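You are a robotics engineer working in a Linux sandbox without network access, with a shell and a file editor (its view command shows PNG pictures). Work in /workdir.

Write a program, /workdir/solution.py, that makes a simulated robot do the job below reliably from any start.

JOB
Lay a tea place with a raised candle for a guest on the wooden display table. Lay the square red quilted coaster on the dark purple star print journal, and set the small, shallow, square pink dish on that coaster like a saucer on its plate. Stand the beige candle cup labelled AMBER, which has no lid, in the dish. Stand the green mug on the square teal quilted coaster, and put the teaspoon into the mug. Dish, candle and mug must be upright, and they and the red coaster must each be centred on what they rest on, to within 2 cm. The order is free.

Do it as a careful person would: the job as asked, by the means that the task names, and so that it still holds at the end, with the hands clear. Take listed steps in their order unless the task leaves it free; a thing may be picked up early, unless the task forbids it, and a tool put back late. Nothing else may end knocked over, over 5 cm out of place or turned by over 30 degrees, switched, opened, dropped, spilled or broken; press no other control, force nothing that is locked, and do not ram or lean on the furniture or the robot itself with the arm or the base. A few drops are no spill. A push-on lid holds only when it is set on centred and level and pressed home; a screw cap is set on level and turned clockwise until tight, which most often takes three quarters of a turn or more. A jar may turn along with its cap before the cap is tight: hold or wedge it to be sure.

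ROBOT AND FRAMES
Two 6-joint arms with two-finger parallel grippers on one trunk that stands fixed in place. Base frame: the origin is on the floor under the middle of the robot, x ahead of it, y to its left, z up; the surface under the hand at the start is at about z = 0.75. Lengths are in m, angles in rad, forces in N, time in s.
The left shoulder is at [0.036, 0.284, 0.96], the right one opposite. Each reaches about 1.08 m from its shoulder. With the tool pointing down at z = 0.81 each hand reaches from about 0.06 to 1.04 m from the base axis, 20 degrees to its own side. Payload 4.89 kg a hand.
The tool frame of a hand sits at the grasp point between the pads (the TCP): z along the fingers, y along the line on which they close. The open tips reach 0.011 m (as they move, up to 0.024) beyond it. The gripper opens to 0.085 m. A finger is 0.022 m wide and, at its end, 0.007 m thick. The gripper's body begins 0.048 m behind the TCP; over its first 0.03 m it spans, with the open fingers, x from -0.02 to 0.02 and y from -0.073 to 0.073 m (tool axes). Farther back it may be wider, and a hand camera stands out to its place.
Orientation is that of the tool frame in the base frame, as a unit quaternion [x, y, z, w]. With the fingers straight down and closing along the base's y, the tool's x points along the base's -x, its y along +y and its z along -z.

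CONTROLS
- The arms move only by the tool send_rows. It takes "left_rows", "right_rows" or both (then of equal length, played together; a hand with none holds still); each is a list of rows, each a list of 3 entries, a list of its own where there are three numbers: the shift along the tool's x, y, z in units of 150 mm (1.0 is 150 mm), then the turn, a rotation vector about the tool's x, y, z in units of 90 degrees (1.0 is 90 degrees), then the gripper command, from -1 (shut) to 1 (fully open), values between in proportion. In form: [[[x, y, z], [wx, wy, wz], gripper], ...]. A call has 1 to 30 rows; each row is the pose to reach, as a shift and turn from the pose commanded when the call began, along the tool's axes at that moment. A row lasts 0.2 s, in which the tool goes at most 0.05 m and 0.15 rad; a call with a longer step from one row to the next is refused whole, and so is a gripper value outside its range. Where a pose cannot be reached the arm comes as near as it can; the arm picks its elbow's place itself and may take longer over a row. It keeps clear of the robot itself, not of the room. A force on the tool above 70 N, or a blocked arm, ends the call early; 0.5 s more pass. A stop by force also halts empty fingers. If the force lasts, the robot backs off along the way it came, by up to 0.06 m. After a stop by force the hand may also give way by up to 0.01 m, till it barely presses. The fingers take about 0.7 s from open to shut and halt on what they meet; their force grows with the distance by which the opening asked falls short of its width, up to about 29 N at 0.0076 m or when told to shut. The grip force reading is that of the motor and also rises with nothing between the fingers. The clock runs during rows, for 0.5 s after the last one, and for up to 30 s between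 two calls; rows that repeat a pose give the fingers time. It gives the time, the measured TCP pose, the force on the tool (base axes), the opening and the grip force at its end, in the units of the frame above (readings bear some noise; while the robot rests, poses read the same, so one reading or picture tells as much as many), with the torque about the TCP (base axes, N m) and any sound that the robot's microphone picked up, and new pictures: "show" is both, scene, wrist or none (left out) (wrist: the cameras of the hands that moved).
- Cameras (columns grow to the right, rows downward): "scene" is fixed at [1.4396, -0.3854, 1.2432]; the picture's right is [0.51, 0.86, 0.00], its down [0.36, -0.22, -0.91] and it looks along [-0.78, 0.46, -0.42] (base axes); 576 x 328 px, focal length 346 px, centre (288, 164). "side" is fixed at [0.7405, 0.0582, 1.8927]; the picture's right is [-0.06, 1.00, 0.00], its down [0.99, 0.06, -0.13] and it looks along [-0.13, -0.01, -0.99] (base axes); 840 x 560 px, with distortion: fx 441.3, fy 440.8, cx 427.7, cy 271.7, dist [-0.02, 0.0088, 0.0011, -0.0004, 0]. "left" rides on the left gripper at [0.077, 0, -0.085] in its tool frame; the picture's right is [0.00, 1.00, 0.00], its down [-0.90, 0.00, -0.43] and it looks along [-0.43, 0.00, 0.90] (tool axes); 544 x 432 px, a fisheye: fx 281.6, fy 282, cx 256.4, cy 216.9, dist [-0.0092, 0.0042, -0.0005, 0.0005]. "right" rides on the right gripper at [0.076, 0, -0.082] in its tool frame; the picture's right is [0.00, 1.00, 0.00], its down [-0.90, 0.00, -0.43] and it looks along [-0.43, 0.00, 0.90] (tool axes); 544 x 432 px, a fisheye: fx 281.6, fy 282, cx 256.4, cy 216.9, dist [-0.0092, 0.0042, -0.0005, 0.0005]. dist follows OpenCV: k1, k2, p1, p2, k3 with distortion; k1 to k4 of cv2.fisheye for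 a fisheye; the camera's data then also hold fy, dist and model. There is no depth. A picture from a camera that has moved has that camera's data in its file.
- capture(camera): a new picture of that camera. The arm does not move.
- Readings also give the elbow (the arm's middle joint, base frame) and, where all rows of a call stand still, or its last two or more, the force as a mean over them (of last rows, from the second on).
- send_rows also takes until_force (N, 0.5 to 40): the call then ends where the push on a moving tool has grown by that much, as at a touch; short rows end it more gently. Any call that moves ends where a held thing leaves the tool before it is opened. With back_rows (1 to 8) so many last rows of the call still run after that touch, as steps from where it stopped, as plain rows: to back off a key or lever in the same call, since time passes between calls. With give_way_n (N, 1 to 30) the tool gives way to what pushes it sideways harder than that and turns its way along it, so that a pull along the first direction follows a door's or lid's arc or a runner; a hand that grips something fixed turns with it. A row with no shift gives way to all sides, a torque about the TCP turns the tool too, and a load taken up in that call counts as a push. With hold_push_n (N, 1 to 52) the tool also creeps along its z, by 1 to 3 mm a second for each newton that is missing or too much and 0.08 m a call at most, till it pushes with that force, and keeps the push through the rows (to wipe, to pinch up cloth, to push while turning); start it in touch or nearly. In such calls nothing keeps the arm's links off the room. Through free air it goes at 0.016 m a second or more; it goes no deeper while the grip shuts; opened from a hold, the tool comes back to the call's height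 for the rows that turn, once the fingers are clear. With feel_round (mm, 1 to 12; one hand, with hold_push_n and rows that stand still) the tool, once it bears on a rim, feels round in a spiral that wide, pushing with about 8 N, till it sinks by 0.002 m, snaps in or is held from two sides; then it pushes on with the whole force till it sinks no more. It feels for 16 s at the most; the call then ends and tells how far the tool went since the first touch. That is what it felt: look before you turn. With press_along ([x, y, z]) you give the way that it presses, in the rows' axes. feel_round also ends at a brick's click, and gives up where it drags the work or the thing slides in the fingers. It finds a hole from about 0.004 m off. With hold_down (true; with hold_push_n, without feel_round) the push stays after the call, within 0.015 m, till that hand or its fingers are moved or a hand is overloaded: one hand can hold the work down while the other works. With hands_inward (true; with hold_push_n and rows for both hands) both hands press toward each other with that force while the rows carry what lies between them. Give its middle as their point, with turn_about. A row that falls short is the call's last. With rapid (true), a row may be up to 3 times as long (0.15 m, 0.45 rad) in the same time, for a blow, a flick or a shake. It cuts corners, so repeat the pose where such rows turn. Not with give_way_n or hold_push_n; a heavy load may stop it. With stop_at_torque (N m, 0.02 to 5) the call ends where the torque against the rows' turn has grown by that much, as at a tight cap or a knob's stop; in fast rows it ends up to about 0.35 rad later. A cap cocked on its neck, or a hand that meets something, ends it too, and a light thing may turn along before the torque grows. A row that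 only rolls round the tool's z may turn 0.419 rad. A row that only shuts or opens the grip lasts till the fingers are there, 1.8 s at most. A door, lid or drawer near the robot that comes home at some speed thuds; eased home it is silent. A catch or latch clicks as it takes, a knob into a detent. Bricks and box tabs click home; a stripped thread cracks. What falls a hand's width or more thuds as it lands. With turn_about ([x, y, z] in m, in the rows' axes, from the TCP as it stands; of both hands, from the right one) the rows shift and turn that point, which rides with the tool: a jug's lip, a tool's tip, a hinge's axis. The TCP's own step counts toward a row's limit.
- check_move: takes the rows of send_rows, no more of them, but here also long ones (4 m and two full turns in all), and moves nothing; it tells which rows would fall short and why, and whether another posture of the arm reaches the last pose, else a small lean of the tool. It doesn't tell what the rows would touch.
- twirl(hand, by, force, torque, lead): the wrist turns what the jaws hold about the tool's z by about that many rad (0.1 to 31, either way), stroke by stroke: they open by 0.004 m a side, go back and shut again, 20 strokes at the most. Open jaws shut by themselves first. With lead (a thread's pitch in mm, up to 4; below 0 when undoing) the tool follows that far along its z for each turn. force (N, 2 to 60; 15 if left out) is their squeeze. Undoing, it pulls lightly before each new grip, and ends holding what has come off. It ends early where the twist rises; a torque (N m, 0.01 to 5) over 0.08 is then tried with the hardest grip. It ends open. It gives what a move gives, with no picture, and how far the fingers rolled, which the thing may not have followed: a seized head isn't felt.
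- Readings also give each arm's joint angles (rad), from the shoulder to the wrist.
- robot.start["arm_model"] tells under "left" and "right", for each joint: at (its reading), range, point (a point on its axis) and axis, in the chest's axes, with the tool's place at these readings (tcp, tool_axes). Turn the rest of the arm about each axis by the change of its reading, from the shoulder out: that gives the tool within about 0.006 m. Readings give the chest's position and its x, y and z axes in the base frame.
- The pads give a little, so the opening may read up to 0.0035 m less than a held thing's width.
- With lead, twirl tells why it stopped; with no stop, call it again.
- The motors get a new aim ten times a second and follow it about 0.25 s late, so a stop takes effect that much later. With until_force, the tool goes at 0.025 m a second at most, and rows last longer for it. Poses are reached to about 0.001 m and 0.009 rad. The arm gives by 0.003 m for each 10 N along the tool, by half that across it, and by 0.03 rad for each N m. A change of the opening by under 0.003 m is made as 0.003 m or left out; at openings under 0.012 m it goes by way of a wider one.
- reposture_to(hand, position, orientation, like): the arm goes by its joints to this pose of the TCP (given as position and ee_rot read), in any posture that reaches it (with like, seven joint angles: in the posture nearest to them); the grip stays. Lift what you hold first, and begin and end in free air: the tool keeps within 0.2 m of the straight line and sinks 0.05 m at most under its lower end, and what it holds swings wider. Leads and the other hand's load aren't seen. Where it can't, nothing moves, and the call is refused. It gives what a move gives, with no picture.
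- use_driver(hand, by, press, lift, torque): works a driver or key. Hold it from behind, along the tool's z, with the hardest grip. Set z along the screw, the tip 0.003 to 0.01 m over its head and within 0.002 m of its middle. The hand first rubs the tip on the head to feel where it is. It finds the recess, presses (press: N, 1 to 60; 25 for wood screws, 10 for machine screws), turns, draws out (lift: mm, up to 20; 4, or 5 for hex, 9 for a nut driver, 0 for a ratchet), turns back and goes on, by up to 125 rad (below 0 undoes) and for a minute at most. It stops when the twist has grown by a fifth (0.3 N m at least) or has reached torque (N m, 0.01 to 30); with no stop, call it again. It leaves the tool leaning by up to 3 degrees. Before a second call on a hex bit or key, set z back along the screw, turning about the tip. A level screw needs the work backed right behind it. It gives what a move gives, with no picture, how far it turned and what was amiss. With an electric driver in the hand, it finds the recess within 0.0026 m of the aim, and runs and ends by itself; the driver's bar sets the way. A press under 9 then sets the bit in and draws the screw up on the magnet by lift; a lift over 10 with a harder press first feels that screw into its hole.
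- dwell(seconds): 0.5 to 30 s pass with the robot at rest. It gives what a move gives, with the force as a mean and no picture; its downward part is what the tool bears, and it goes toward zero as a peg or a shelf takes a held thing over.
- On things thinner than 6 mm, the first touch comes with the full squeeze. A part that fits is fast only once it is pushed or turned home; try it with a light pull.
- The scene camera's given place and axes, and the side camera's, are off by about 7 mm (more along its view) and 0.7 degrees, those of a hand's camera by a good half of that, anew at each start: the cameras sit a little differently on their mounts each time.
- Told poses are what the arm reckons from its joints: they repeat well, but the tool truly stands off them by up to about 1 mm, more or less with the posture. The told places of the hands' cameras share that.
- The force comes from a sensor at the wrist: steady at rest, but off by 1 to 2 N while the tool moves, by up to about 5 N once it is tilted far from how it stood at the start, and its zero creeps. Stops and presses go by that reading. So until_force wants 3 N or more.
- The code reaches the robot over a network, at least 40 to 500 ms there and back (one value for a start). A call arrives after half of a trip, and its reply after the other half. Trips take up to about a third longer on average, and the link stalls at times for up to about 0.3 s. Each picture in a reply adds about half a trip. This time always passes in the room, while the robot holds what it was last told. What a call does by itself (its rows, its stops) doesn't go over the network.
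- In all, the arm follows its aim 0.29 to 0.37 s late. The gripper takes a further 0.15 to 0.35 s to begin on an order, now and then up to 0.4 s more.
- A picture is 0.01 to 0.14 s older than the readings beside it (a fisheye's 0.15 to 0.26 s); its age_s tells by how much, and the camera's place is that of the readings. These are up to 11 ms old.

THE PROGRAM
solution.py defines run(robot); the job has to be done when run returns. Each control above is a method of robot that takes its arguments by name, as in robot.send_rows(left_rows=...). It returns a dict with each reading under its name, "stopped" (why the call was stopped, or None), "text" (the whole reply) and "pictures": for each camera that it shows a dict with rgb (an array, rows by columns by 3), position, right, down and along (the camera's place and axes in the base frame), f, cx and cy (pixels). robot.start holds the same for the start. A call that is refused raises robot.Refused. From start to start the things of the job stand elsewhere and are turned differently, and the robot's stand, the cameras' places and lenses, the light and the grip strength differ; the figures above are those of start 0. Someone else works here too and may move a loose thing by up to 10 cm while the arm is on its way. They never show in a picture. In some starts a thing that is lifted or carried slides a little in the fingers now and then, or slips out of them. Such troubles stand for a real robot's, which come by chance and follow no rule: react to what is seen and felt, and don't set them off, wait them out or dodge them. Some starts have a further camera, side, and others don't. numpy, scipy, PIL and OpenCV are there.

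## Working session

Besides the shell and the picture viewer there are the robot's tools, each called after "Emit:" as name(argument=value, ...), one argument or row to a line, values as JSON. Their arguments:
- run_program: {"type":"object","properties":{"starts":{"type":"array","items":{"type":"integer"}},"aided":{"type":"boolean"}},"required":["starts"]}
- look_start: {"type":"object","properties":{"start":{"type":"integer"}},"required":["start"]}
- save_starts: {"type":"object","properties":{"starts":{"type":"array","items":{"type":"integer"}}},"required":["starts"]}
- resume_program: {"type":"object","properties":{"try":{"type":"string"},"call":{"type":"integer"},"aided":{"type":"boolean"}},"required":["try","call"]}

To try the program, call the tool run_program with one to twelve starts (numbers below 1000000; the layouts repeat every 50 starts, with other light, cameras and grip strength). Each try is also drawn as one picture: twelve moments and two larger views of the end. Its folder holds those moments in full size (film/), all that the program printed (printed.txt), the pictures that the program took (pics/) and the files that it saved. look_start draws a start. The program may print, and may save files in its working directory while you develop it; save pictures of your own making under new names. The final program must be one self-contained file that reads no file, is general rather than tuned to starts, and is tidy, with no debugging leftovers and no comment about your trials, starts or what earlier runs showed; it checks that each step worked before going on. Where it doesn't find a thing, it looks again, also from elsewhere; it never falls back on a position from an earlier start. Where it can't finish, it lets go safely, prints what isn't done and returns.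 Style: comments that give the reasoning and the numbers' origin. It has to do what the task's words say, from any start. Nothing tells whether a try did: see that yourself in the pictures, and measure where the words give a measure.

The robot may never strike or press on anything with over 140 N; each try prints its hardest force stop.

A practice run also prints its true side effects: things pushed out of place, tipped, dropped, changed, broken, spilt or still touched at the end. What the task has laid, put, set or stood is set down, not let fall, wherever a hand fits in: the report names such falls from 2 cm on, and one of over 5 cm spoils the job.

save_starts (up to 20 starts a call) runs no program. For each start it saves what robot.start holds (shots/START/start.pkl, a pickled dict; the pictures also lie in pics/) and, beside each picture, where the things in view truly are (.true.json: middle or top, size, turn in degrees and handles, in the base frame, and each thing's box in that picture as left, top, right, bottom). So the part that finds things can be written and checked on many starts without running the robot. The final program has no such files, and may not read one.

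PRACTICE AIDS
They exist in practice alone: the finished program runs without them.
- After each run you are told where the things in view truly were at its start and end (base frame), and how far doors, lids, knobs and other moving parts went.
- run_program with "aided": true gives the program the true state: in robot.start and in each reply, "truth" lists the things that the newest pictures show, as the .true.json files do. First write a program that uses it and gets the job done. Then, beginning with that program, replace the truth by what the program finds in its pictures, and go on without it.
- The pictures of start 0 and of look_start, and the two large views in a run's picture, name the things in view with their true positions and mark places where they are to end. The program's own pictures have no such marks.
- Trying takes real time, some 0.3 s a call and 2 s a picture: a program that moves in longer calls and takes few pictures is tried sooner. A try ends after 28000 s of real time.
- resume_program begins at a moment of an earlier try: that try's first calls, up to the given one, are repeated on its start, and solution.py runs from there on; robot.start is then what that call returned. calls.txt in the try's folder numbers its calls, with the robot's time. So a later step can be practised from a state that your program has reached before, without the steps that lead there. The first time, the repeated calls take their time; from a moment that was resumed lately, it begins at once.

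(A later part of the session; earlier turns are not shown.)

```bash
cd /workdir; cat src/a0_doc.py src/a_geom.py src/b_view.py
```

```text
"""Lay a tea place: red coaster on the journal, dish on that, candle in the dish; mug on the teal
coaster, teaspoon in the mug.

The two hand cameras survey the table: they calibrate themselves, find the job's things by colour
and outline, and map everything else by stereo so that the arms keep clear of it. Then the job
does whatever the latest pictures show to be left, one move at a time. Each move is checked by the
jaws' width, by touch and by sight; where a check fails, the load is set down, the things are
looked for again and the move is planned anew. Lengths are in m, angles in rad, forces in N.
"""
import itertools
import math
from collections import namedtuple
from contextlib import suppress
from dataclasses import dataclass

import cv2
import numpy as np
from scipy import ndimage, optimize
from scipy.spatial import Delaunay
from scipy.spatial.transform import Rotation

HANDS = ("left", "right")
OTHER = {"left": "right", "right": "left"}
UP = np.array([0.0, 0.0, 1.0])
TABLE_Z = 0.75  # given; wherever a millimetre counts, the height is felt
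OPEN = 0.085    # the jaws' full opening


# ---------------------------------------------------------------- poses
# A pose is a 4 x 4 matrix; most functions take stacks of them.

def unit(v):
    return v / np.maximum(np.linalg.norm(v, axis=-1, keepdims=True), 1e-12)


def pose(position=(0, 0, 0), axes=np.eye(3)):
    position, axes = np.asarray(position, float), np.asarray(axes, float)
    out = np.zeros(np.broadcast_shapes(position.shape[:-1], axes.shape[:-2]) + (4, 4))
    out[..., :3, :3], out[..., :3, 3], out[..., 3, 3] = axes, position, 1.0
    return out


def turn(vector):
    vector = np.asarray(vector, float)
    return Rotation.from_rotvec(vector.reshape(-1, 3)).as_matrix().reshape(vector.shape + (3,))


def turn_vector(axes):
    return Rotation.from_matrix(axes.reshape(-1, 3, 3)).as_rotvec().reshape(axes.shape[:-1])


def yaw_turn(angle):
    return turn(np.multiply.outer(angle, UP))


def yaw_of(frame):
    return np.arctan2(frame[..., 1, 0], frame[..., 0, 0])


def heading(angle):
    return np.stack([np.cos(angle), np.sin(angle), np.zeros_like(angle, float)], -1)


def wrap(angle, period=2 * np.pi):
    return (angle + period / 2) % period - period / 2


def inverse(frame):
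    back = np.swapaxes(frame[..., :3, :3], -1, -2)
    return pose(-np.einsum("...ij,...j->...i", back, frame[..., :3, 3]), back)


def apply(frame, points):
    """Points (n, 3) given in a frame, or in each of a stack of frames."""
    return points @ np.swapaxes(frame[..., :3, :3], -1, -2) + frame[..., None, :3, 3]


def shifted(frame, by):
    return pose(frame[..., :3, 3] + by, frame[..., :3, :3])


def tool_axes(azimuth, tilt=0.0, flip=0.0):
    """Fingers leaning by tilt from straight down toward the azimuth, closing on a level line.

    The hand camera is behind the fingers and looks toward the azimuth; flip = 1 turns the
    tool half round, which brings the camera to the upper side of a leaning hand.
    """
    lean = turn(np.multiply.outer(-np.asarray(tilt, float), [0.0, 1.0, 0.0]))
    return yaw_turn(azimuth) @ lean @ np.diag([-1.0, 1.0, -1.0]) @ yaw_turn(np.pi * np.asarray(flip))


def withdrawn(tools, lift):
    """Tool poses raised by lift. A leaning hand backs off too, at half its lean: that spares reach."""
    way = UP - tools[..., :3, 2]
    return shifted(tools, lift * way / way[..., 2:])


def levelled(frame, height):
    return pose((*frame[:2, 3], height), yaw_turn(yaw_of(frame)))


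def between(a, b, shares):
    """Poses on the straight way from a to b; the shares become the last axis of the stack."""
    shares = np.asarray(shares, float)[:, None]
    swing = turn_vector(b[..., :3, :3] @ np.swapaxes(a[..., :3, :3], -1, -2))
    way = b[..., :3, 3] - a[..., :3, 3]
    return pose(a[..., None, :3, 3] + shares * way[..., None, :],
                turn(shares * swing[..., None, :]) @ a[..., None, :3, :3])


def grid(*choices):
    """All combinations of the choices, as one flat array for each."""
    return [c.ravel() for c in np.meshgrid(*[np.asarray(c, float) for c in choices], indexing="ij")]


# ---------------------------------------------------------------- the arm's shape

def fingertip(opening):
    """How far the tips reach past the TCP: they swing on 57 mm links, 11 mm open, 24 mm shut."""
    return math.sqrt(0.057 ** 2 - (opening / 2 - 0.006) ** 2) - 0.0327


def hand_balls(opening):
    """The hand as balls (x, y, z, radius) in tool axes, measured in the other hand's pictures."""
    tip, half = fingertip(opening), opening / 2
    balls = []
    for side in (-1, 1):
        for x in (-0.0075, 0.0, 0.0075):  # a pad, 22 x 7 mm at its end
            balls.append((x, side * (half + 0.0035), tip - 0.0035, 0.0035))
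        for x, back in itertools.product((-0.0045, 0.0045), (0.014, 0.028)):  # the finger behind it
            balls.append((x, side * (half + 0.007), tip - back, 0.007))
        knuckle = np.array([0.0, side * (half + 0.016), tip - 0.046, 0.015])
        elbow = np.array([0.0, side * (0.05 + half * 0.2), -0.06 - half * 0.55, 0.014])
        balls += [knuckle, (knuckle + elbow) / 2, elbow]
        balls.append((0.0, side * 0.018, -0.066, 0.02))  # the palm
    balls += [(0.0, 0.0, z, 0.04) for z in (-0.1, -0.13, -0.16)]
    balls += [(0.079, 0.0, -0.096, 0.022), (0.055, 0.0, -0.11, 0.012)]  # camera and stalk
    balls.append((-0.04, 0.0, -0.097, 0.024))  # a box on the body's other side
    return np.array(balls)


class Arm:
    """Closed-form kinematics. The right arm is solved as the mirror image of the left one."""

    # Balls along the links: (from point, to point, shares of the way, radius), with the points of
    # Arm.skeleton. The radii are measured by touch; the forearm reaches 2 cm farther than it looks.
    LINKS = ((0, 1, np.linspace(0.3, 1, 5), 0.056), (1, 2, (0.5, 1.0), 0.058),
             (2, 3, np.linspace(0.15, 1, 9), 0.062), (3, 4, (0.35, 0.7), 0.04),
             (4, 5, (-0.28, 0.0, 0.35, 0.7), 0.041), (5, 6, (-0.12, 0.0, 0.12, 0.24), 0.041))
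    LONG_LINK_BALLS = 16  # so many of them are on the upper arm and the forearm

    def __init__(self, hand, start):
        model = start["arm_model"][hand]
        self.mirror = np.array([1.0, 1.0 if hand == "left" else -1.0, 1.0])
        point = np.array(model["point"]) * self.mirror
        across = np.array(model["axis"][1]) * self.mirror * self.mirror[1]
        along_tool = np.array(model["tool_axes"][2]) * self.mirror
        self.base = point[0] + np.array(start["chest position"]) * self.mirror
        self.limits = np.delete(np.array(model["range"]), 2, axis=0)  # the third entry is no joint
        self.offsets = [(point[k] - point[0]) @ across for k in (1, 3, 5)]
        self.upper = np.linalg.norm(np.cross(point[3] - point[1], across))
        self.fore = np.linalg.norm(np.cross(point[4] - point[3], across))
        to_tcp = np.array(model["tcp"]) * self.mirror - point[5]
        self.tool = to_tcp @ along_tool
        self.wrist = np.linalg.norm(np.cross(to_tcp, along_tool))

    def _mirrored(self, frame):
        signs = np.append(self.mirror, 1.0)
        return frame * signs[:, None] * signs

    def skeleton(self, joints):
        """Shoulder, both ends of the elbow, three wrist points and TCP; and the tool's pose."""
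        q = [joints[..., k, None] for k in range(6)]
        ahead = heading(-joints[..., 0])
        across = np.cross(UP, ahead)

        def slope(angle):
            return np.sin(angle) * ahead + np.cos(angle) * UP

        shoulder = self.base + self.offsets[0] * across
        elbow = self.base + self.offsets[1] * across + self.upper * slope(q[1])
        wrist1 = elbow + self.fore * slope(q[1] + q[2])
        wrist2 = wrist1 + (self.offsets[2] - self.offsets[1]) * across
        axis5 = slope(q[1] + q[2] - q[3] + np.pi / 2)
        wrist3 = wrist2 + self.wrist * axis5
        z = np.cross(across, axis5) * np.sin(q[4]) - across * np.cos(q[4])
        x = np.cross(z, axis5) * np.sin(q[5]) - axis5 * np.cos(q[5])
        tcp = wrist3 + self.tool * z
        points = [shoulder, shoulder + self.upper * slope(q[1]), elbow, wrist1, wrist2, wrist3, tcp]
        tool = pose(tcp, np.stack([x, np.cross(z, x), z], -1))
        return np.stack(points, -2) * self.mirror, self._mirrored(tool)

    def solve(self, tool):
        """Joint angles in the posture the arm starts in, and the reach to spare in m.

        The spare is negative where the pose is out of reach, close to a joint's end, or close to
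        the wrist's singular line; a radian counts as 0.2 m in it.
        """
        tool = self._mirrored(tool)
        x, z = tool[..., :3, 0], tool[..., :3, 2]
        wrist3 = tool[..., :3, 3] - self.tool * z - self.base
        radius = np.maximum(np.hypot(wrist3[..., 0], wrist3[..., 1]), 0.2)
        q1 = np.arcsin(self.offsets[2] / radius) - np.arctan2(wrist3[..., 1], wrist3[..., 0])
        ahead = heading(-q1)
        across = np.cross(UP, ahead)
        axis5 = unit(np.cross(z, across))
        wrist2 = wrist3 - self.wrist * axis5
        out, high = (wrist2 * ahead).sum(-1), wrist2[..., 2]
        span = np.hypot(out, high)
        bend = (span ** 2 - self.upper ** 2 - self.fore ** 2) / (2 * self.upper * self.fore)
        q3 = np.arccos(np.clip(bend, -1, 1))
        q2 = np.arctan2(out, high) - np.arctan2(self.fore * np.sin(q3), self.upper + self.fore * np.cos(q3))
        middle = self.limits[3].mean()
        q4 = middle + wrap(q2 + q3 + np.pi / 2 - np.arctan2((axis5 * ahead).sum(-1), axis5[..., 2]) - middle)
        q5 = np.arccos(np.clip(-(z * across).sum(-1), -1, 1))
        q6 = np.arctan2((x * np.cross(z, axis5)).sum(-1), -(x * axis5).sum(-1))
        joints = np.stack([q1, q2, q3, q4, q5, q6], -1)
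        room = np.minimum(joints - self.limits[:, 0], self.limits[:, 1] - joints)
        room[..., 2] = self.limits[2, 1] - q3  # the stretched end is covered by the span
        room[..., 4] = np.minimum(q5, np.pi - q5) - 0.25
        spare = np.minimum(self.upper + self.fore - span - 0.002, 0.2 * (room.min(-1) - 0.03))
        return joints, np.minimum(spare, radius - 0.21)

    def link_balls(self, joints):
        """Middles (..., n, 3) and radii (n,) of the balls that cover the links."""
        points, _ = self.skeleton(joints)
        middles, radii = [], []
        for a, b, shares, radius in self.LINKS:
            for share in shares:
                middles.append(points[..., a, :] + share * (points[..., b, :] - points[..., a, :]))
                radii.append(radius)
        return np.stack(middles, -2), np.array(radii)


# ---------------------------------------------------------------- pictures

# Each material's tint (see View._tint) as middles and spreads, read from pictures of it.
COLOURS = {
    "wood": [((0.0, 0.0, -0.2), (0.13, 0.16, 0.9))],
    "red": [((0.68, 0.39, -0.25), (0.33, 0.2, 0.6))],
    "teal": [((-0.92, 0.24, -0.25), (0.3, 0.16, 0.55))],
    "purple": [((-0.18, 0.8, -0.42), (0.16, 0.24, 0.45))],
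    "pink": [((-0.15, 0.36, 0.52), (0.12, 0.12, 0.35)), ((-0.05, 0.36, 0.15), (0.12, 0.12, 0.4))],
    "beige": [((-0.22, 0.17, 0.4), (0.11, 0.11, 0.45)), ((-0.15, 0.07, 0.05), (0.08, 0.1, 0.4))],
    "wax": [((-0.31, 0.29, 0.62), (0.08, 0.08, 0.25))],
    "green": [((-0.88, -0.33, -0.75), (0.4, 0.28, 0.8))],
    "steel": [((-0.32, 0.3, 0.0), (0.16, 0.17, 1.6))],
}
COLOURS["glaze"] = COLOURS["steel"] + COLOURS["green"]  # the mug's white inside and its rim
COLOURS["candle"] = COLOURS["beige"] + COLOURS["wax"]
COLOURS["book"] = COLOURS["steel"] + COLOURS["purple"]  # the journal's pages and spine


class View:
    """One picture of a hand's fisheye camera."""

    def __init__(self, hand, picture, tool, opening, robot_balls, mounts):
        self.hand, self.tool, self.opening = hand, tool, opening
        self.robot_balls, self.mounts = robot_balls, mounts
        self.rgb = cv2.GaussianBlur(np.asarray(picture["rgb"], np.float32), (0, 0), 0.6)
        axes = np.stack([picture["right"], picture["down"], picture["along"]], -1)
        self.told = pose(picture["position"], Rotation.from_matrix(axes).as_matrix())
        self.focal = np.array([picture["f"], picture["fy"]])
        self.centre = np.array([picture["cx"], picture["cy"]])
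        self.bend = np.append(np.asarray(picture["dist"])[::-1], 1.0)
        self.mask_robot()
        self.tint, self.likes = self._tint(), {}

    @property
    def frame(self):
        """The camera's pose, with the error of its mount taken out."""
        return self.told @ self.mounts[self.hand]

    def pixels(self, local):
        side = np.maximum(np.hypot(local[..., 0], local[..., 1]), 1e-9)
        angle = np.arctan2(side, local[..., 2])
        return self.centre + self.focal * local[..., :2] * (angle * np.polyval(self.bend, angle ** 2) / side)[..., None]

    def project(self, points):
        frame = self.frame
        return self.pixels((points - frame[:3, 3]) @ frame[:3, :3])

    def local_rays(self, pixels):
        flat = (pixels - self.centre) / self.focal
        bent = np.linalg.norm(flat, axis=-1, keepdims=True)
        angle = bent
        for _ in range(4):
            angle = bent / np.polyval(self.bend, angle ** 2)
        return np.concatenate([unit(flat) * np.sin(angle), np.cos(angle)], -1)

    def mask_robot(self):
        """Mark the pixels that show the room: inside the lens's circle and not on the robot."""
        mask = np.zeros(self.rgb.shape[:2], np.uint8)
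        cv2.circle(mask, tuple(int(c) for c in self.centre), int(1.04 * self.focal[0]), 1, -1)
        to_camera = inverse(self.frame) @ self.tool
        tip, half = fingertip(self.opening), self.opening / 2
        # Cross sections (half width in x, y from and to, z) along a finger, its links and the palm.
        parts = (((0.011, half + 0.001, half + 0.01, tip), (0.011, half + 0.001, half + 0.018, tip - 0.04)),
                 ((0.017, half + 0.002, half + 0.028, tip - 0.045), (0.02, 0.014, 0.072, -0.08)),
                 ((0.02, -0.01, 0.022, -0.054), (0.038, -0.01, 0.035, -0.088)))
        for side, part in itertools.product((-1, 1), parts):
            corners = np.array([(x, side * y, z) for w, y0, y1, z in part for x in (-w, w) for y in (y0, y1)])
            halfway = (corners[:, None] + corners).reshape(-1, 3) / 2  # the fisheye bends straight edges
            cv2.fillConvexPoly(mask, cv2.convexHull(np.int32(self.pixels(apply(to_camera, halfway)))), 0)
        local = apply(inverse(self.frame), self.robot_balls[:, :3])
        for spot, middle, radius in zip(self.pixels(local), local, np.minimum(self.robot_balls[:, 3], 0.045)):
            if middle[2] > 0:
                size = 1.3 * self.focal[0] * np.arcsin(min(1.0, radius / np.linalg.norm(middle)))
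                cv2.circle(mask, (int(spot[0]), int(spot[1])), int(size), 0, -1)
        self.valid = cv2.erode(mask, np.ones((5, 5), np.uint8), borderValue=0)

    def _tint(self):
        """Per pixel log(red / green), log(blue / green) and log brightness, less those of the wood.

        Measuring against the table takes out each picture's exposure and colour cast.
        """
        log = np.log(self.rgb + 8)
        tint = np.stack([log[..., 0] - log[..., 1], log[..., 2] - log[..., 1], log.mean(-1)], -1)
        wood = np.float32([0.38, -0.41, 4.72])  # the table's usual look, to begin with
        values, valid = self.from_above(Patch((0.3, -0.6), (1.05, 0.5), 0.005), TABLE_Z, tint)
        values = values[valid]
        for spread in (0.14, 0.08):
            like = values[np.abs(values - wood)[:, :2].max(-1) < spread]
            if len(like) > 150:
                wood = np.median(like, 0)
        return tint - wood

    def like(self, colour):
        """From 0 to 1 per pixel, how well it fits one of COLOURS."""
        if colour not in self.likes:
            off = [((self.tint - np.float32(middle)) ** 2) @ np.float32(spread) ** -2 for middle, spread in COLOURS[colour]]
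            self.likes[colour] = 1 / (1 + np.min(off, 0) ** 2)
        return self.likes[colour]

    def sample(self, pixels, image=None, how=cv2.INTER_LINEAR):
        """The image (by default the colours) at pixels (a, b, 2), and where that is valid."""
        pixels = np.ascontiguousarray(pixels, np.float32)
        values = cv2.remap(self.rgb if image is None else image, pixels, None, how)
        return values, cv2.remap(self.valid, pixels, None, cv2.INTER_NEAREST) > 0

    def at(self, points, image, how=cv2.INTER_LINEAR):
        """The image where a list of points appears, and where that is valid."""
        pixels = np.zeros((-(-len(points) // 1000) * 1000 + 1000, 2))  # remap wants a modest 2D table
        pixels[:len(points)] = self.project(points)
        values, valid = self.sample(pixels.reshape(-1, 1000, 2), image, how)
        return values.reshape((-1,) + image.shape[2:])[:len(points)], valid.ravel()[:len(points)]

    def from_above(self, patch, height, image=None):
        """The picture laid out flat on a level patch."""
        return self.sample(self.project(patch.points(height)), image)


class Patch:
    """A level grid of square cells: rows run along x, columns along y."""

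    def __init__(self, low, high, cell):
        self.low, self.cell = np.asarray(low, float)[:2], cell
        self.shape = tuple(np.round((np.asarray(high)[:2] - self.low) / cell).astype(int) + 1)

    def points(self, height):
        rows, columns = np.indices(self.shape, np.float32)
        return np.stack([self.low[0] + rows * self.cell, self.low[1] + columns * self.cell,
                         np.full(self.shape, height, np.float32)], -1)

    def place(self, index):
        return self.low + np.asarray(index) * self.cell


# All that the hands can reach of the table, with a margin.
AREA_LOW, AREA_HIGH = (0.18, -0.62), (1.2, 0.66)


def grey(rgb):
    return np.uint8(np.clip(rgb @ np.float32([0.4, 0.4, 0.2]), 0, 255))


def calibrate(views, mounts):
    """Find how the two hand cameras truly sit on their mounts, and store that in mounts.

    They are told to about 4 mm and 0.4 degrees, but the candle has only 2 mm of play in the dish.
    The arms' poses are good, so the mounts are shifted and turned until the rays to each spot
    that was seen twice meet. Returns how many such pairs agree.
    """
    patch = Patch((0.2, -0.55), (1.1, 0.6), 0.00125)
    sift = cv2.SIFT_create(nfeatures=700, contrastThreshold=0.02)
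    seen = []
    for view in views:
        # Laid flat on the table, the pictures look alike from every side.
        flat, valid = view.from_above(patch, TABLE_Z + 0.008)
        near = np.linalg.norm(patch.points(TABLE_Z) - view.frame[:3, 3], axis=-1) < 0.65
        keys, looks = sift.detectAndCompute(grey(flat), cv2.erode(np.uint8(valid & near), np.ones((11, 11))))
        if len(keys) < 5:
            continue
        # SIFT's doubled first octave sets its points off by a quarter of a pixel.
        spots = patch.place(np.array([k.pt[::-1] for k in keys]) - 0.25)
        spots = np.column_stack([spots, np.full(len(spots), TABLE_Z + 0.008)])
        seen.append((view, unit((spots - view.frame[:3, 3]) @ view.frame[:3, :3]), looks, spots))
    pairs = []
    for (i, a), (j, b) in itertools.combinations(enumerate(seen), 2):
        for best, second in cv2.BFMatcher().knnMatch(a[2], b[2], k=2):
            m, n = best.queryIdx, best.trainIdx
            if best.distance < 0.7 * second.distance and np.linalg.norm(a[3][m] - b[3][n]) < 0.06:
                pairs.append((i, j, *a[1][m], *b[1][n]))
    if len(pairs) < 50:
        return 0
    pairs = np.array(pairs)
    first, second = pairs[:, 0].astype(int), pairs[:, 1].astype(int)
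    told = np.array([s[0].told for s in seen])
    which = np.array([HANDS.index(s[0].hand) for s in seen])
    scale = np.tile([0.004] * 3 + [0.007] * 3, 2)

    def corrections(guess):
        guess = (guess * scale).reshape(2, 6)
        return pose(guess[:, :3], turn(guess[:, 3:]))

    def gaps(guess):
        frames = told @ corrections(guess)[which]
        a = np.einsum("nij,nj->ni", frames[first, :3, :3], pairs[:, 2:5])
        b = np.einsum("nij,nj->ni", frames[second, :3, :3], pairs[:, 5:8])
        return (unit(np.cross(a, b)) * (frames[second, :3, 3] - frames[first, :3, 3])).sum(-1)

    # Close neighbours match in great numbers but tell little, so every pair of views counts alike.
    _, group, counts = np.unique(pairs[:, :2], axis=0, return_inverse=True, return_counts=True)
    weight = np.sqrt(np.minimum(1.0, 15.0 / counts[group.ravel()]))
    guess = np.zeros(12)
    for noise in (0.004, 0.0015, 0.0007):
        def misfit(g, noise=noise):
            gap = gaps(g) / noise
            return np.concatenate([weight * np.sign(gap) * np.sqrt(np.log1p(gap ** 2)), g])
        guess = optimize.least_squares(misfit, guess).x
    mounts.update(zip(HANDS, corrections(guess)))
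    for view in views:
        view.mask_robot()
    return int((np.abs(gaps(guess)) < 0.001).sum())


def stereo_points(a, b):
    """Points on the surfaces that two views from side by side both show."""
    line = b.frame[:3, 3] - a.frame[:3, 3]
    x = unit(line)
    y = unit(np.cross(a.frame[:3, 2], x))
    z = np.cross(x, y)
    # Each row is one plane through both cameras, each column an angle within it, so a spot
    # keeps its row. The angular pitch is that of the fisheye's own pixels.
    pitch, reach = 1 / 280.0, 96
    swing, nod = np.meshgrid(np.arange(-300 - reach, 300) * pitch, np.arange(-220, 200) * pitch)
    rays = np.sin(swing)[..., None] * x + np.cos(swing)[..., None] * (
        np.sin(nod)[..., None] * y + np.cos(nod)[..., None] * z)
    (first, valid), (second, valid2) = [v.sample(v.pixels(rays @ v.frame[:3, :3])) for v in (a, b)]
    matcher = cv2.StereoSGBM_create(0, reach, 5, P1=500, P2=3000, disp12MaxDiff=1, preFilterCap=31,
                                    uniquenessRatio=12, speckleWindowSize=150, speckleRange=1,
                                    mode=cv2.STEREO_SGBM_MODE_HH)
    shift = matcher.compute(np.uint8(first), np.uint8(second)) / 16.0
    rows, columns = np.nonzero(valid & (shift > 8))
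    shift = shift[rows, columns]
    good = valid2[rows, np.clip(np.round(columns - shift).astype(int), 0, None)]
    rows, columns, apart = rows[good], columns[good], shift[good] * pitch
    distance = np.linalg.norm(line) * np.cos(swing[rows, columns] - apart) / np.sin(apart)
    return a.frame[:3, 3] + rays[rows, columns] * distance[:, None]
```

```bash
cd /workdir; cat src/c_things.py src/cc_find.py
```

```text
# ---------------------------------------------------------------- the things of the job

class Shape(namedtuple("Shape", "label half height corner top side rim", defaults=[0.0])):
    """An upright prism with rounded corners; its frame is at the middle of its foot.

    top and side are its colours, rim the breadth of a rim that is brighter than the inside.
    """

    @property
    def round(self):
        return self.corner == self.half[0]

    @property
    def vessel(self):
        return self.height > 0.02

    @property
    def period(self):
        """The least turn after which its outline is the same."""
        return 1e-6 if self.round else np.pi / 2 if self.half[0] == self.half[1] else np.pi

    def plan_distance(self, local):
        """How far points in its frame lie outside its outline, seen from above."""
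        flat = np.abs(local[..., :2]) - (np.array(self.half) - self.corner)
        return np.linalg.norm(np.maximum(flat, 0), axis=-1) + np.minimum(flat.max(-1), 0) - self.corner

    def distance(self, frame, points):
        local = (points - frame[:3, 3]) @ frame[:3, :3]
        flat, high = self.plan_distance(local), np.abs(local[..., 2] - self.height / 2) - self.height / 2
        return np.hypot(np.maximum(flat, 0), np.maximum(high, 0)) + np.minimum(np.maximum(flat, high), 0)

    def outline(self, count, height=0.0):
        """Points spread round the outline at this height, and the outward directions there."""
        if self.round:
            normals = heading(np.arange(count) * 2 * np.pi / count)
            return normals * self.corner + height * UP, normals
        side, share = grid(range(4), np.linspace(-1, 1, count // 4))
        normals = np.round(heading(side * np.pi / 2))
        half = np.array([*self.half, 0.0])
        points = normals * half + np.cross(UP, normals) * (half - self.corner) * share[:, None]
        return points + height * UP, normals

    def skin(self):
        """Points that stand for the thing when it is carried: its two outlines and its foot."""
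        foot = self.outline(24)[0]
        return np.concatenate([foot, foot[::3] / 2, foot[::2] + self.height * UP])

    def edges(self, eye):
        """Its edges as seen from an eye in its frame: (kind, points, ways along them, ways out)."""
        top, out = self.outline(64, self.height)
        along = np.cross(UP, out)
        wall = self.height * (unit(eye - top) * out).sum(-1)  # how broad the wall under each point appears
        # Cloth edges and the feet of vessels are rounded, and show 1 to 2 mm inside the outline.
        foot = top - self.height * UP - (0.001 + 0.014 * self.height) * out
        top = top - (0.0 if self.vessel else 0.0012) * out
        kinds = [("top", top, wall <= 0), ("side", foot, wall > 0)]
        if self.vessel:  # where rim and foot appear close together, only the rim is looked for
            kinds = [("top", top, wall <= 0.002), ("rim", top, wall > 0.002), ("side", foot, wall > 0.007)]
        found = [(kind, points[some], along[some], out[some]) for kind, points, some in kinds]
        if self.rim:
            found.append(("rim", top - self.rim * out, along, -out))
        if self.round and np.hypot(*eye[:2]) > 1.1 * self.corner:
            side, share = grid((-1, 1), np.linspace(0.1, 0.9, 10))
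            out = heading(math.atan2(eye[1], eye[0]) + side * math.acos(self.corner / np.hypot(*eye[:2])))
            found.append(("side", out * (self.corner - 0.0005) + share[:, None] * self.height * UP, 0 * out + UP, out))
        return found


class Spoon(Shape):
    """Its x runs along a handle that narrows from 9 to 5 mm, and over an oval bowl."""

    period = 2 * np.pi

    def half_width(self, x):
        bowl = 0.0145 * np.sqrt(np.maximum(1 - ((x - 0.047) / 0.023) ** 2, 0))
        return np.maximum(bowl, np.interp(x, (-0.07, 0.025, 0.05), (0.0047, 0.0025, 0.0)))

    def plan_distance(self, local):
        return np.maximum(np.abs(local[..., 1]) - self.half_width(local[..., 0]), np.abs(local[..., 0]) - self.half[0])

    def edges(self, eye):
        side, x = grid((-1, 1), np.concatenate([np.linspace(-0.064, 0.018, 16), np.linspace(0.028, 0.068, 10)]))
        slope = (self.half_width(x + 0.001) - self.half_width(x - 0.001)) / 0.002
        points = np.append(np.stack([x, side * self.half_width(x), 0 * x], -1), [(-0.07, y, 0) for y in (-0.002, 0, 0.002)], 0)
        normals = np.append(unit(np.stack([-slope, side, 0 * x], -1)), [(-1, 0, 0)] * 3, 0)
        return [("top", points + 0.007 * UP, np.cross(UP, normals), normals)]


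# Sizes in m, measured on the things themselves.
SHAPES = {
    "journal": Shape("journal", (0.065, 0.09), 0.016, 0.004, "purple", "book"),
    "teal": Shape("teal coaster", (0.07, 0.07), 0.005, 0.008, "teal", "teal"),
    "red": Shape("red coaster", (0.07, 0.07), 0.005, 0.008, "red", "red"),
    "dish": Shape("pink dish", (0.04, 0.04), 0.022, 0.005, "pink", "pink", 0.003),
    "mug": Shape("mug", (0.039, 0.039), 0.095, 0.039, "glaze", "green"),
    "candle": Shape("candle", (0.034, 0.034), 0.088, 0.034, "candle", "beige", 0.003),
    "spoon": Spoon("teaspoon", (0.07, 0.012), 0.012, 0.006, "steel", "steel"),
}
HANDLE = Shape("mug's handle", (0.02, 0.007), 0.088, 0.004, "green", "green")
HANDLE_AT = pose((0.057, 0, 0))  # the handle in the mug's frame
SUPPORT = {"red": "journal", "mug": "teal", "dish": "red", "candle": "dish", "spoon": "mug"}
# How high over a support's foot a thing rests: the dish and the mug are hollow.
SEAT = {"journal": 0.016, "teal": 0.005, "red": 0.005, "dish": 0.004, "mug": 0.005}


def solids(things, skip=()):
    """The shapes and frames of these things; the mug's handle goes where the mug goes."""
    found = [(SHAPES[name], frame) for name, frame in things.items() if name not in skip]
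    if "mug" in things and "handle" not in skip:
        found.append((HANDLE, things["mug"] @ HANDLE_AT))
    return found


def apart(a, b):
    return np.linalg.norm(a[..., :2, 3] - b[..., :2, 3], axis=-1)


def moved_by(name, a, b):
    return np.linalg.norm(apply(a - b, SHAPES[name].skin()), axis=-1).max()


def leans(frame):
    return abs(frame[2, 0]) > 0.5


def spoon_in(mug, yaw, pitch):
    """The spoon's frames with its bowl on one side of the mug's floor, sloping by pitch degrees."""
    tip = mug @ pose(axes=yaw_turn(yaw)) @ pose((0.014, 0, SEAT["mug"]), turn((0, math.radians(pitch), 0)))
    return tip @ pose((-0.07, 0, -0.006))


def settled(name, frame, things):
    """The frame in which a thing at this place rests on the table and on what lies under it."""
    shape = SHAPES[name]
    frame = levelled(frame, TABLE_Z)
    x, y = grid(*[np.linspace(-half, half, 21) for half in shape.half])
    foot = np.stack([x, y, 0 * x], -1)
    foot = apply(frame, foot[shape.plan_distance(foot) < 0.001])
    ground = np.zeros(len(foot))
    for other in itertools.takewhile(lambda other: other not in (name, "mug"), SHAPES):  # the low things
        if other in things:
            local = apply(inverse(things[other]), foot)
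            inside = other == "dish" and apart(frame, things[other]) < 0.006
            level = (SEAT[other] if inside else SHAPES[other].height) - local[:, 2]
            # A few mm of overlap are taken for an error of sight.
            ground = np.maximum(ground, level * (SHAPES[other].plan_distance(local) < -0.004))
    if ground.any():  # the plane over that ground that is lowest under the thing's middle
        terms = np.column_stack([foot[:, :2] - frame[:2, 3], np.ones(len(foot))])
        slope_x, slope_y, height = optimize.linprog((0, 0, 1), -terms, -ground, bounds=[(-0.5, 0.5)] * 3).x
        frame = pose(frame[:3, 3] + height * UP, turn((slope_y, -slope_x, 0)) @ frame[:3, :3])
    return frame


# ---------------------------------------------------------------- finding them in pictures

# match: the share of the visible edge that the pictures bear out; shown: how much of the edge is
# visible, 1 for each picture that has all of it; blur: how unsure they leave the place, in m.
Fit = namedtuple("Fit", "frame match shown blur")
FAIR_MATCH, SURE_MATCH = 0.45, 0.6  # things in plain view match by 0.6 to 0.9, look-alikes by up to 0.5


def in_sight(view, points, others):
    """Which points lie in the valid part of the picture, with none of these solids before them."""
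    free = view.at(points, view.valid)[1]
    line = points[:, None] + unit(view.frame[:3, 3] - points)[:, None] * np.geomspace(0.003, 0.14, 12)[:, None]
    for shape, frame in others:
        if np.linalg.norm(frame[:3, 3] - points[0]) < 0.35:
            free &= shape.distance(frame, line).min(-1) > 0.001
    return free


def edge_offsets(view, shape, frame, others, reach):
    """Look across each visible bit of a thing's edges for where the picture has that edge.

    Returns the edges' points and outward directions, the offsets found, their strengths from 0
    to 1, the size of a pixel there, how far each is trusted and its share of the whole; or None.
    """
    eye = view.frame[:3, 3]
    edges = shape.edges((eye - frame[:3, 3]) @ frame[:3, :3])
    kind = np.array([edge[0] for edge in edges for _ in edge[1]])
    points, along, out = [np.concatenate([edge[k] for edge in edges]) @ frame[:3, :3].T for k in (1, 2, 3)]
    points = points + frame[:3, 3]
    across = unit(np.cross(along, points - eye))
    across *= np.sign((across * out).sum(-1))[:, None]
    pixel = np.linalg.norm(points - eye, axis=-1) / view.focal[0]
    free = in_sight(view, points, others)
    if free.sum() < 3:
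        return None
    trust = np.where(kind == "side", 0.3, 1.0)  # shadows and the table's glow blur the lower edges
    share, trust = trust[free] / trust.sum(), trust[free]
    points, across, kind, pixel = points[free], across[free], kind[free, None], pixel[free]
    step, places = np.maximum(pixel, reach / 6), np.arange(-14, 15)
    spots = view.project(points[:, None] + across[:, None] * (step[:, None] * places)[..., None])
    colours, valid = view.sample(spots)
    top, side = [view.sample(spots, view.like(colour))[0] for colour in (shape.top, shape.side)]

    def fall(values, inner=1.0, outer=1.0):
        return ndimage.correlate1d(values, np.r_[np.full(3, inner), 0, np.full(3, -outer)] / 3, axis=1)

    # At the silhouette the thing's colour ends. A rim is lit, so it also shows as a step into
    # shade: against the vessel's own wall, or against a floor of much the same colour.
    ends = fall(np.where(kind == "side", side, top)) * (kind != "rim")
    if shape.vessel:
        shade = np.minimum(2.5 * fall(np.log(colours.mean(-1) + 8)), fall(top, outer=0))
        ends = np.maximum(ends, shade * (kind != "side"))
    ends = np.clip(ends, 0, 1) * ndimage.minimum_filter1d(valid, 3, axis=1)
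    # That is blurred by a pixel or two; the steepest change of colour there is the edge.
    steep = np.linalg.norm(np.gradient(colours, axis=1), axis=-1) * np.sqrt(ends)
    near = np.exp(-0.5 * (places / np.maximum(reach / step, 1.5)[:, None]) ** 2)
    best = 1 + np.argmax((steep * near)[:, 1:-1], 1)
    before, peak, after = np.take_along_axis(steep, best[:, None] + (-1, 0, 1), 1).T
    between_pixels = np.clip((after - before) / np.maximum(4 * peak - 2 * before - 2 * after, 1e-6), -0.5, 0.5)
    strength = np.minimum(2 * np.take_along_axis(ends, best[:, None], 1)[:, 0], 1)
    return points, across, (places[best] + between_pixels) * step, strength, pixel, trust, share


def fit(name, frame, views, things, within=0.012):
    """Shift and turn a thing, by about so much at most, until its edges lie on those in the pictures."""
    shape, others = SHAPES[name], solids(things, (name,))
    # What the pictures leave open stays as it was, so x, y and the turn are tied to the first frame.
    tie = np.diag((within ** 2 / 0.007 * np.array([1, 1, 15])) ** -2)
    frame, gone = settled(name, frame, things), np.zeros(3)
    for reach in np.maximum(within * 0.6 ** np.arange(4 + round(within / 0.004)), 0.001):
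        found = [edge_offsets(view, shape, frame, others, reach) for view in views]
        if not any(found):
            return Fit(frame, 0.0, 0.0, np.inf)
        points, across, offset, strength, pixel, trust, share = map(np.concatenate, zip(*filter(None, found)))
        effect = np.column_stack([across[:, :2], np.cross(points - frame[:3, 3], across)[:, 2]])
        weight, change = trust / (2 * pixel) ** 2, np.zeros(3)
        for _ in range(3):  # edges that disagree with the rest count less and less
            agreed = weight * strength / (1 + ((offset - effect @ change) / (reach / 2 + pixel)) ** 2) ** 2
            change = np.linalg.solve(effect.T * agreed @ effect + tie, effect.T * agreed @ offset - tie @ gone)
        gone += change
        frame = settled(name, pose(frame[:3, 3] + (*change[:2], 0), yaw_turn(change[2]) @ frame[:3, :3]), things)
    if name == "red":  # where it lies askew on an edge, the hands take it as if it lay flat below
        frame = levelled(frame, apply(frame, shape.skin())[:, 2].min())
    match = np.average(strength * (np.abs(offset) < 0.002 + 0.3 * pixel), weights=trust / pixel)
    spread = np.linalg.inv(effect.T * weight @ effect + np.diag(np.array([0.02, 0.02, 0.3]) ** -2))
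    return Fit(frame, match, share.sum(), math.sqrt(np.linalg.eigvalsh(spread[:2, :2])[-1]))


def slid_by(name, frame, view):
    """How far a vessel has slid down in the fingers from this frame.

    So near the camera it lies in the hand's shade and before any background, so what counts is
    the contrast across its edges, whatever the colours. It may also be a little off sideways.
    """
    down, ahead, aside = grid(np.arange(-2, 31), np.arange(-2, 3), (-1, 0, 1))
    across = view.tool[:3, 1]
    shifts = 0.001 * (np.outer(ahead, np.cross(across, UP)) + np.outer(aside, across) - np.outer(down, UP))
    edges = SHAPES[name].edges((view.frame[:3, 3] - frame[:3, 3]) @ frame[:3, :3])
    points, along = [np.concatenate([edge[k] for edge in edges]) for k in (1, 2)]
    step = view.project(apply(frame, points + 0.001 * along)) - view.project(apply(frame, points))
    normal, spots = unit(step)[:, ::-1] * (1, -1), view.project(apply(frame, points) + shifts[:, None])
    shades = cv2.GaussianBlur(np.log(view.rgb + 8), (0, 0), 1.0)
    (outer, valid), (inner, _) = [view.sample(spots + side * normal, shades) for side in (1, -1)]
    contrast = ((outer - inner) ** 2).sum(-1)
    match = (valid * contrast / (contrast + 0.01)).sum(-1) / np.maximum(valid.sum(-1), 1)
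    return 0.001 * down[np.argmax(match - 0.03 * (down > 2) - 0.002 * ahead ** 2)]  # in doubt it has not slid


def candidates(name, views, low, high, colour, levels):
    """The few frames in an area in which a thing's outline, at these shares of its height, encloses a colour."""
    shape, patch = SHAPES[name], Patch(low, high, 0.002 if name == "spoon" else 0.004)
    total, count = np.zeros(patch.shape, np.float32), np.full(patch.shape, 0.3, np.float32)
    for view in views:
        # Laid flat at any height within the thing, every picture has its colour at its place.
        laid = [view.from_above(patch, TABLE_Z + level * shape.height, view.like(colour)) for level in levels]
        weight = laid[0][1] / ((patch.points(TABLE_Z) - view.frame[:3, 3]) ** 2).sum(-1)
        total += weight * np.mean([like for like, _ in laid], 0)
        count += weight
    coloured = total / count
    span = math.ceil((math.hypot(*shape.half) + 0.012) / patch.cell)
    spots = Patch([-span * patch.cell] * 2, [span * patch.cell] * 2, patch.cell).points(0.0)
    yaws, scores = np.arange(0, shape.period, math.radians(5)), []
    for yaw in yaws:
        outside = shape.plan_distance(spots @ yaw_turn(yaw))
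        body, ring = outside < 0, (outside > 0.003) & (outside < 0.012)
        scores.append(cv2.filter2D(coloured, -1, np.float32(body / body.sum() - ring / ring.sum()), borderType=cv2.BORDER_CONSTANT))
    score, turned = np.max(scores, 0), np.argmax(scores, 0)
    peaks = np.argwhere((score == ndimage.maximum_filter(score, round(0.04 / patch.cell))) & (score > 0.08))
    peaks = sorted(peaks, key=lambda peak: -score[tuple(peak)])[:5]
    return [pose((*patch.place(peak), TABLE_Z), yaw_turn(yaws[turned[tuple(peak)]])) for peak in peaks]


def facing_handle(frame, views):
    """The mug's frame turned so that its x points to the handle, the only green beside the mug."""
    bow = np.radians(np.linspace(-60, 60, 7))
    bow = np.stack([0.042 + 0.03 * np.cos(bow), 0 * bow, 0.05 + 0.032 * np.sin(bow)], -1)
    frames = frame @ pose(axes=yaw_turn(np.radians(np.arange(0, 360, 3.0))))
    points, score = apply(frames, bow).reshape(-1, 3), 0.0
    for view in views:
        sight = points[:, None] + unit(points - view.frame[:3, 3])[:, None] * np.linspace(-0.1, 0.1, 21)[:, None]
        green, valid = view.at(points, view.like("green"))
        clear = valid & (SHAPES["mug"].distance(frame, sight).min(-1) > 0.002)
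        score += clear * (green - 0.3) / ((points - view.frame[:3, 3]) ** 2).sum(-1)
    return frames[np.argmax(ndimage.gaussian_filter1d(score.reshape(len(frames), -1).sum(-1), 2, mode="wrap"))]


def leaning_spoon(mug, views):
    """The fit of a spoon that leans in the mug: its handle is a stripe across the plain inside."""
    frames = spoon_in(mug, np.radians(np.arange(0, 360, 2.0)), 62)  # the slope at which it meets the rim
    points = apply(frames, np.array([(x, 0, 0.007) for x in np.linspace(-0.062, 0.03, 16)]))
    mouth = mug[:3, 3] + SHAPES["mug"].height * UP
    stripe, seen = np.zeros(len(frames)), np.zeros(len(frames))
    for view in views:
        eye = view.frame[:3, 3]
        if np.linalg.norm(eye - mouth) > 0.4 or unit(eye - mouth)[2] < 0.8:
            continue  # too far, or too slanting to look into the mug
        sight = unit(eye - points)
        inside = np.linalg.norm(points + sight * (mouth[2] - points[..., 2:]) / sight[..., 2:] - mouth, axis=-1) < 0.029
        across = unit(np.cross(frames[:, None, :3, 0], sight))
        spots = points[..., None, :] + across[..., None, :] * np.arange(-0.009, 0.01, 0.0015)[:, None]
        colours, valid = view.at(spots.reshape(-1, 3), np.log(view.rgb + 8))
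        colours = colours.reshape(spots.shape)
        # The handle is 5 to 9 mm wide: it differs from both spots 6 mm aside, which are alike.
        left, middle, right = colours[..., :5, :], colours[..., 4:9, :], colours[..., 8:, :]
        contrast = np.abs(middle - (left + right) / 2).mean(-1) - np.abs(left - right).mean(-1) / 2
        visible = inside & valid.reshape(spots.shape[:-1]).all(-1)
        stripe += (visible * np.clip(contrast.max(-1) / 0.15, 0, 1)).sum(-1)
        seen += visible.sum(-1)
    match = (stripe / np.maximum(seen, 7)) ** 2  # the best of so many lines always shows a little
    if seen.min() < 4:
        return Fit(frames[0], 0.0, 0.0, np.inf)
    return Fit(frames[np.argmax(match)], match.max(), 1.0, 0.001)


def search(name, views, things, low=AREA_LOW, high=AREA_HIGH):
    """The fits of a thing anywhere in an area, the best one first."""
    shape = SHAPES[name]
    cues = [(shape.side, (0.15, 0.5)) if shape.round else (shape.top, (0.6,))]
    if name == "candle":  # its wall has a dark label, and the colour of the floor beyond the table
        cues.append(("wax", (0.92,)))
    fits = [fit(name, frame, views, things) for cue in cues for frame in candidates(name, views, low, high, *cue)]
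    if name == "spoon" and "mug" in things:
        fits.append(leaning_spoon(things["mug"], views))
    fits.sort(key=lambda found: -found.match)
    return [found for k, found in enumerate(fits) if all(apart(found.frame, better.frame) > 0.01 for better in fits[:k])]


def refind(name, frame, views, things):
    """The fit of a thing where it was; or, if that is clearly better, where it has been moved to."""
    if name == "spoon" and leans(frame):
        stay = leaning_spoon(things.get("mug", frame), views)
    else:
        stay = fit(name, frame, views, things, within=0.003)
    if stay.match > 0.75 or stay.blur > 0.006:
        return stay
    reach = 0.1 + max(SHAPES[name].half)  # someone may have moved it by 0.1 m
    others = [fit(name, frame, views, things)] + search(name, views, things, frame[:2, 3] - reach, frame[:2, 3] + reach)
    # A part of an outline fits in many places, so the less is shown, the clearer its lead must be.
    better = [found for found in others if found.shown > 0.4 and found.blur < 0.003
              and found.match > max(SURE_MATCH, stay.match + (0.15 if found.shown > 0.8 else 0.3))]
    if not better:
        return stay
    best = max(better, key=lambda found: found.match)
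    turned = yaw_of(best.frame) - yaw_of(frame)
    return best._replace(frame=best.frame @ pose(axes=yaw_turn(wrap(turned, SHAPES[name].period) - turned)))
```

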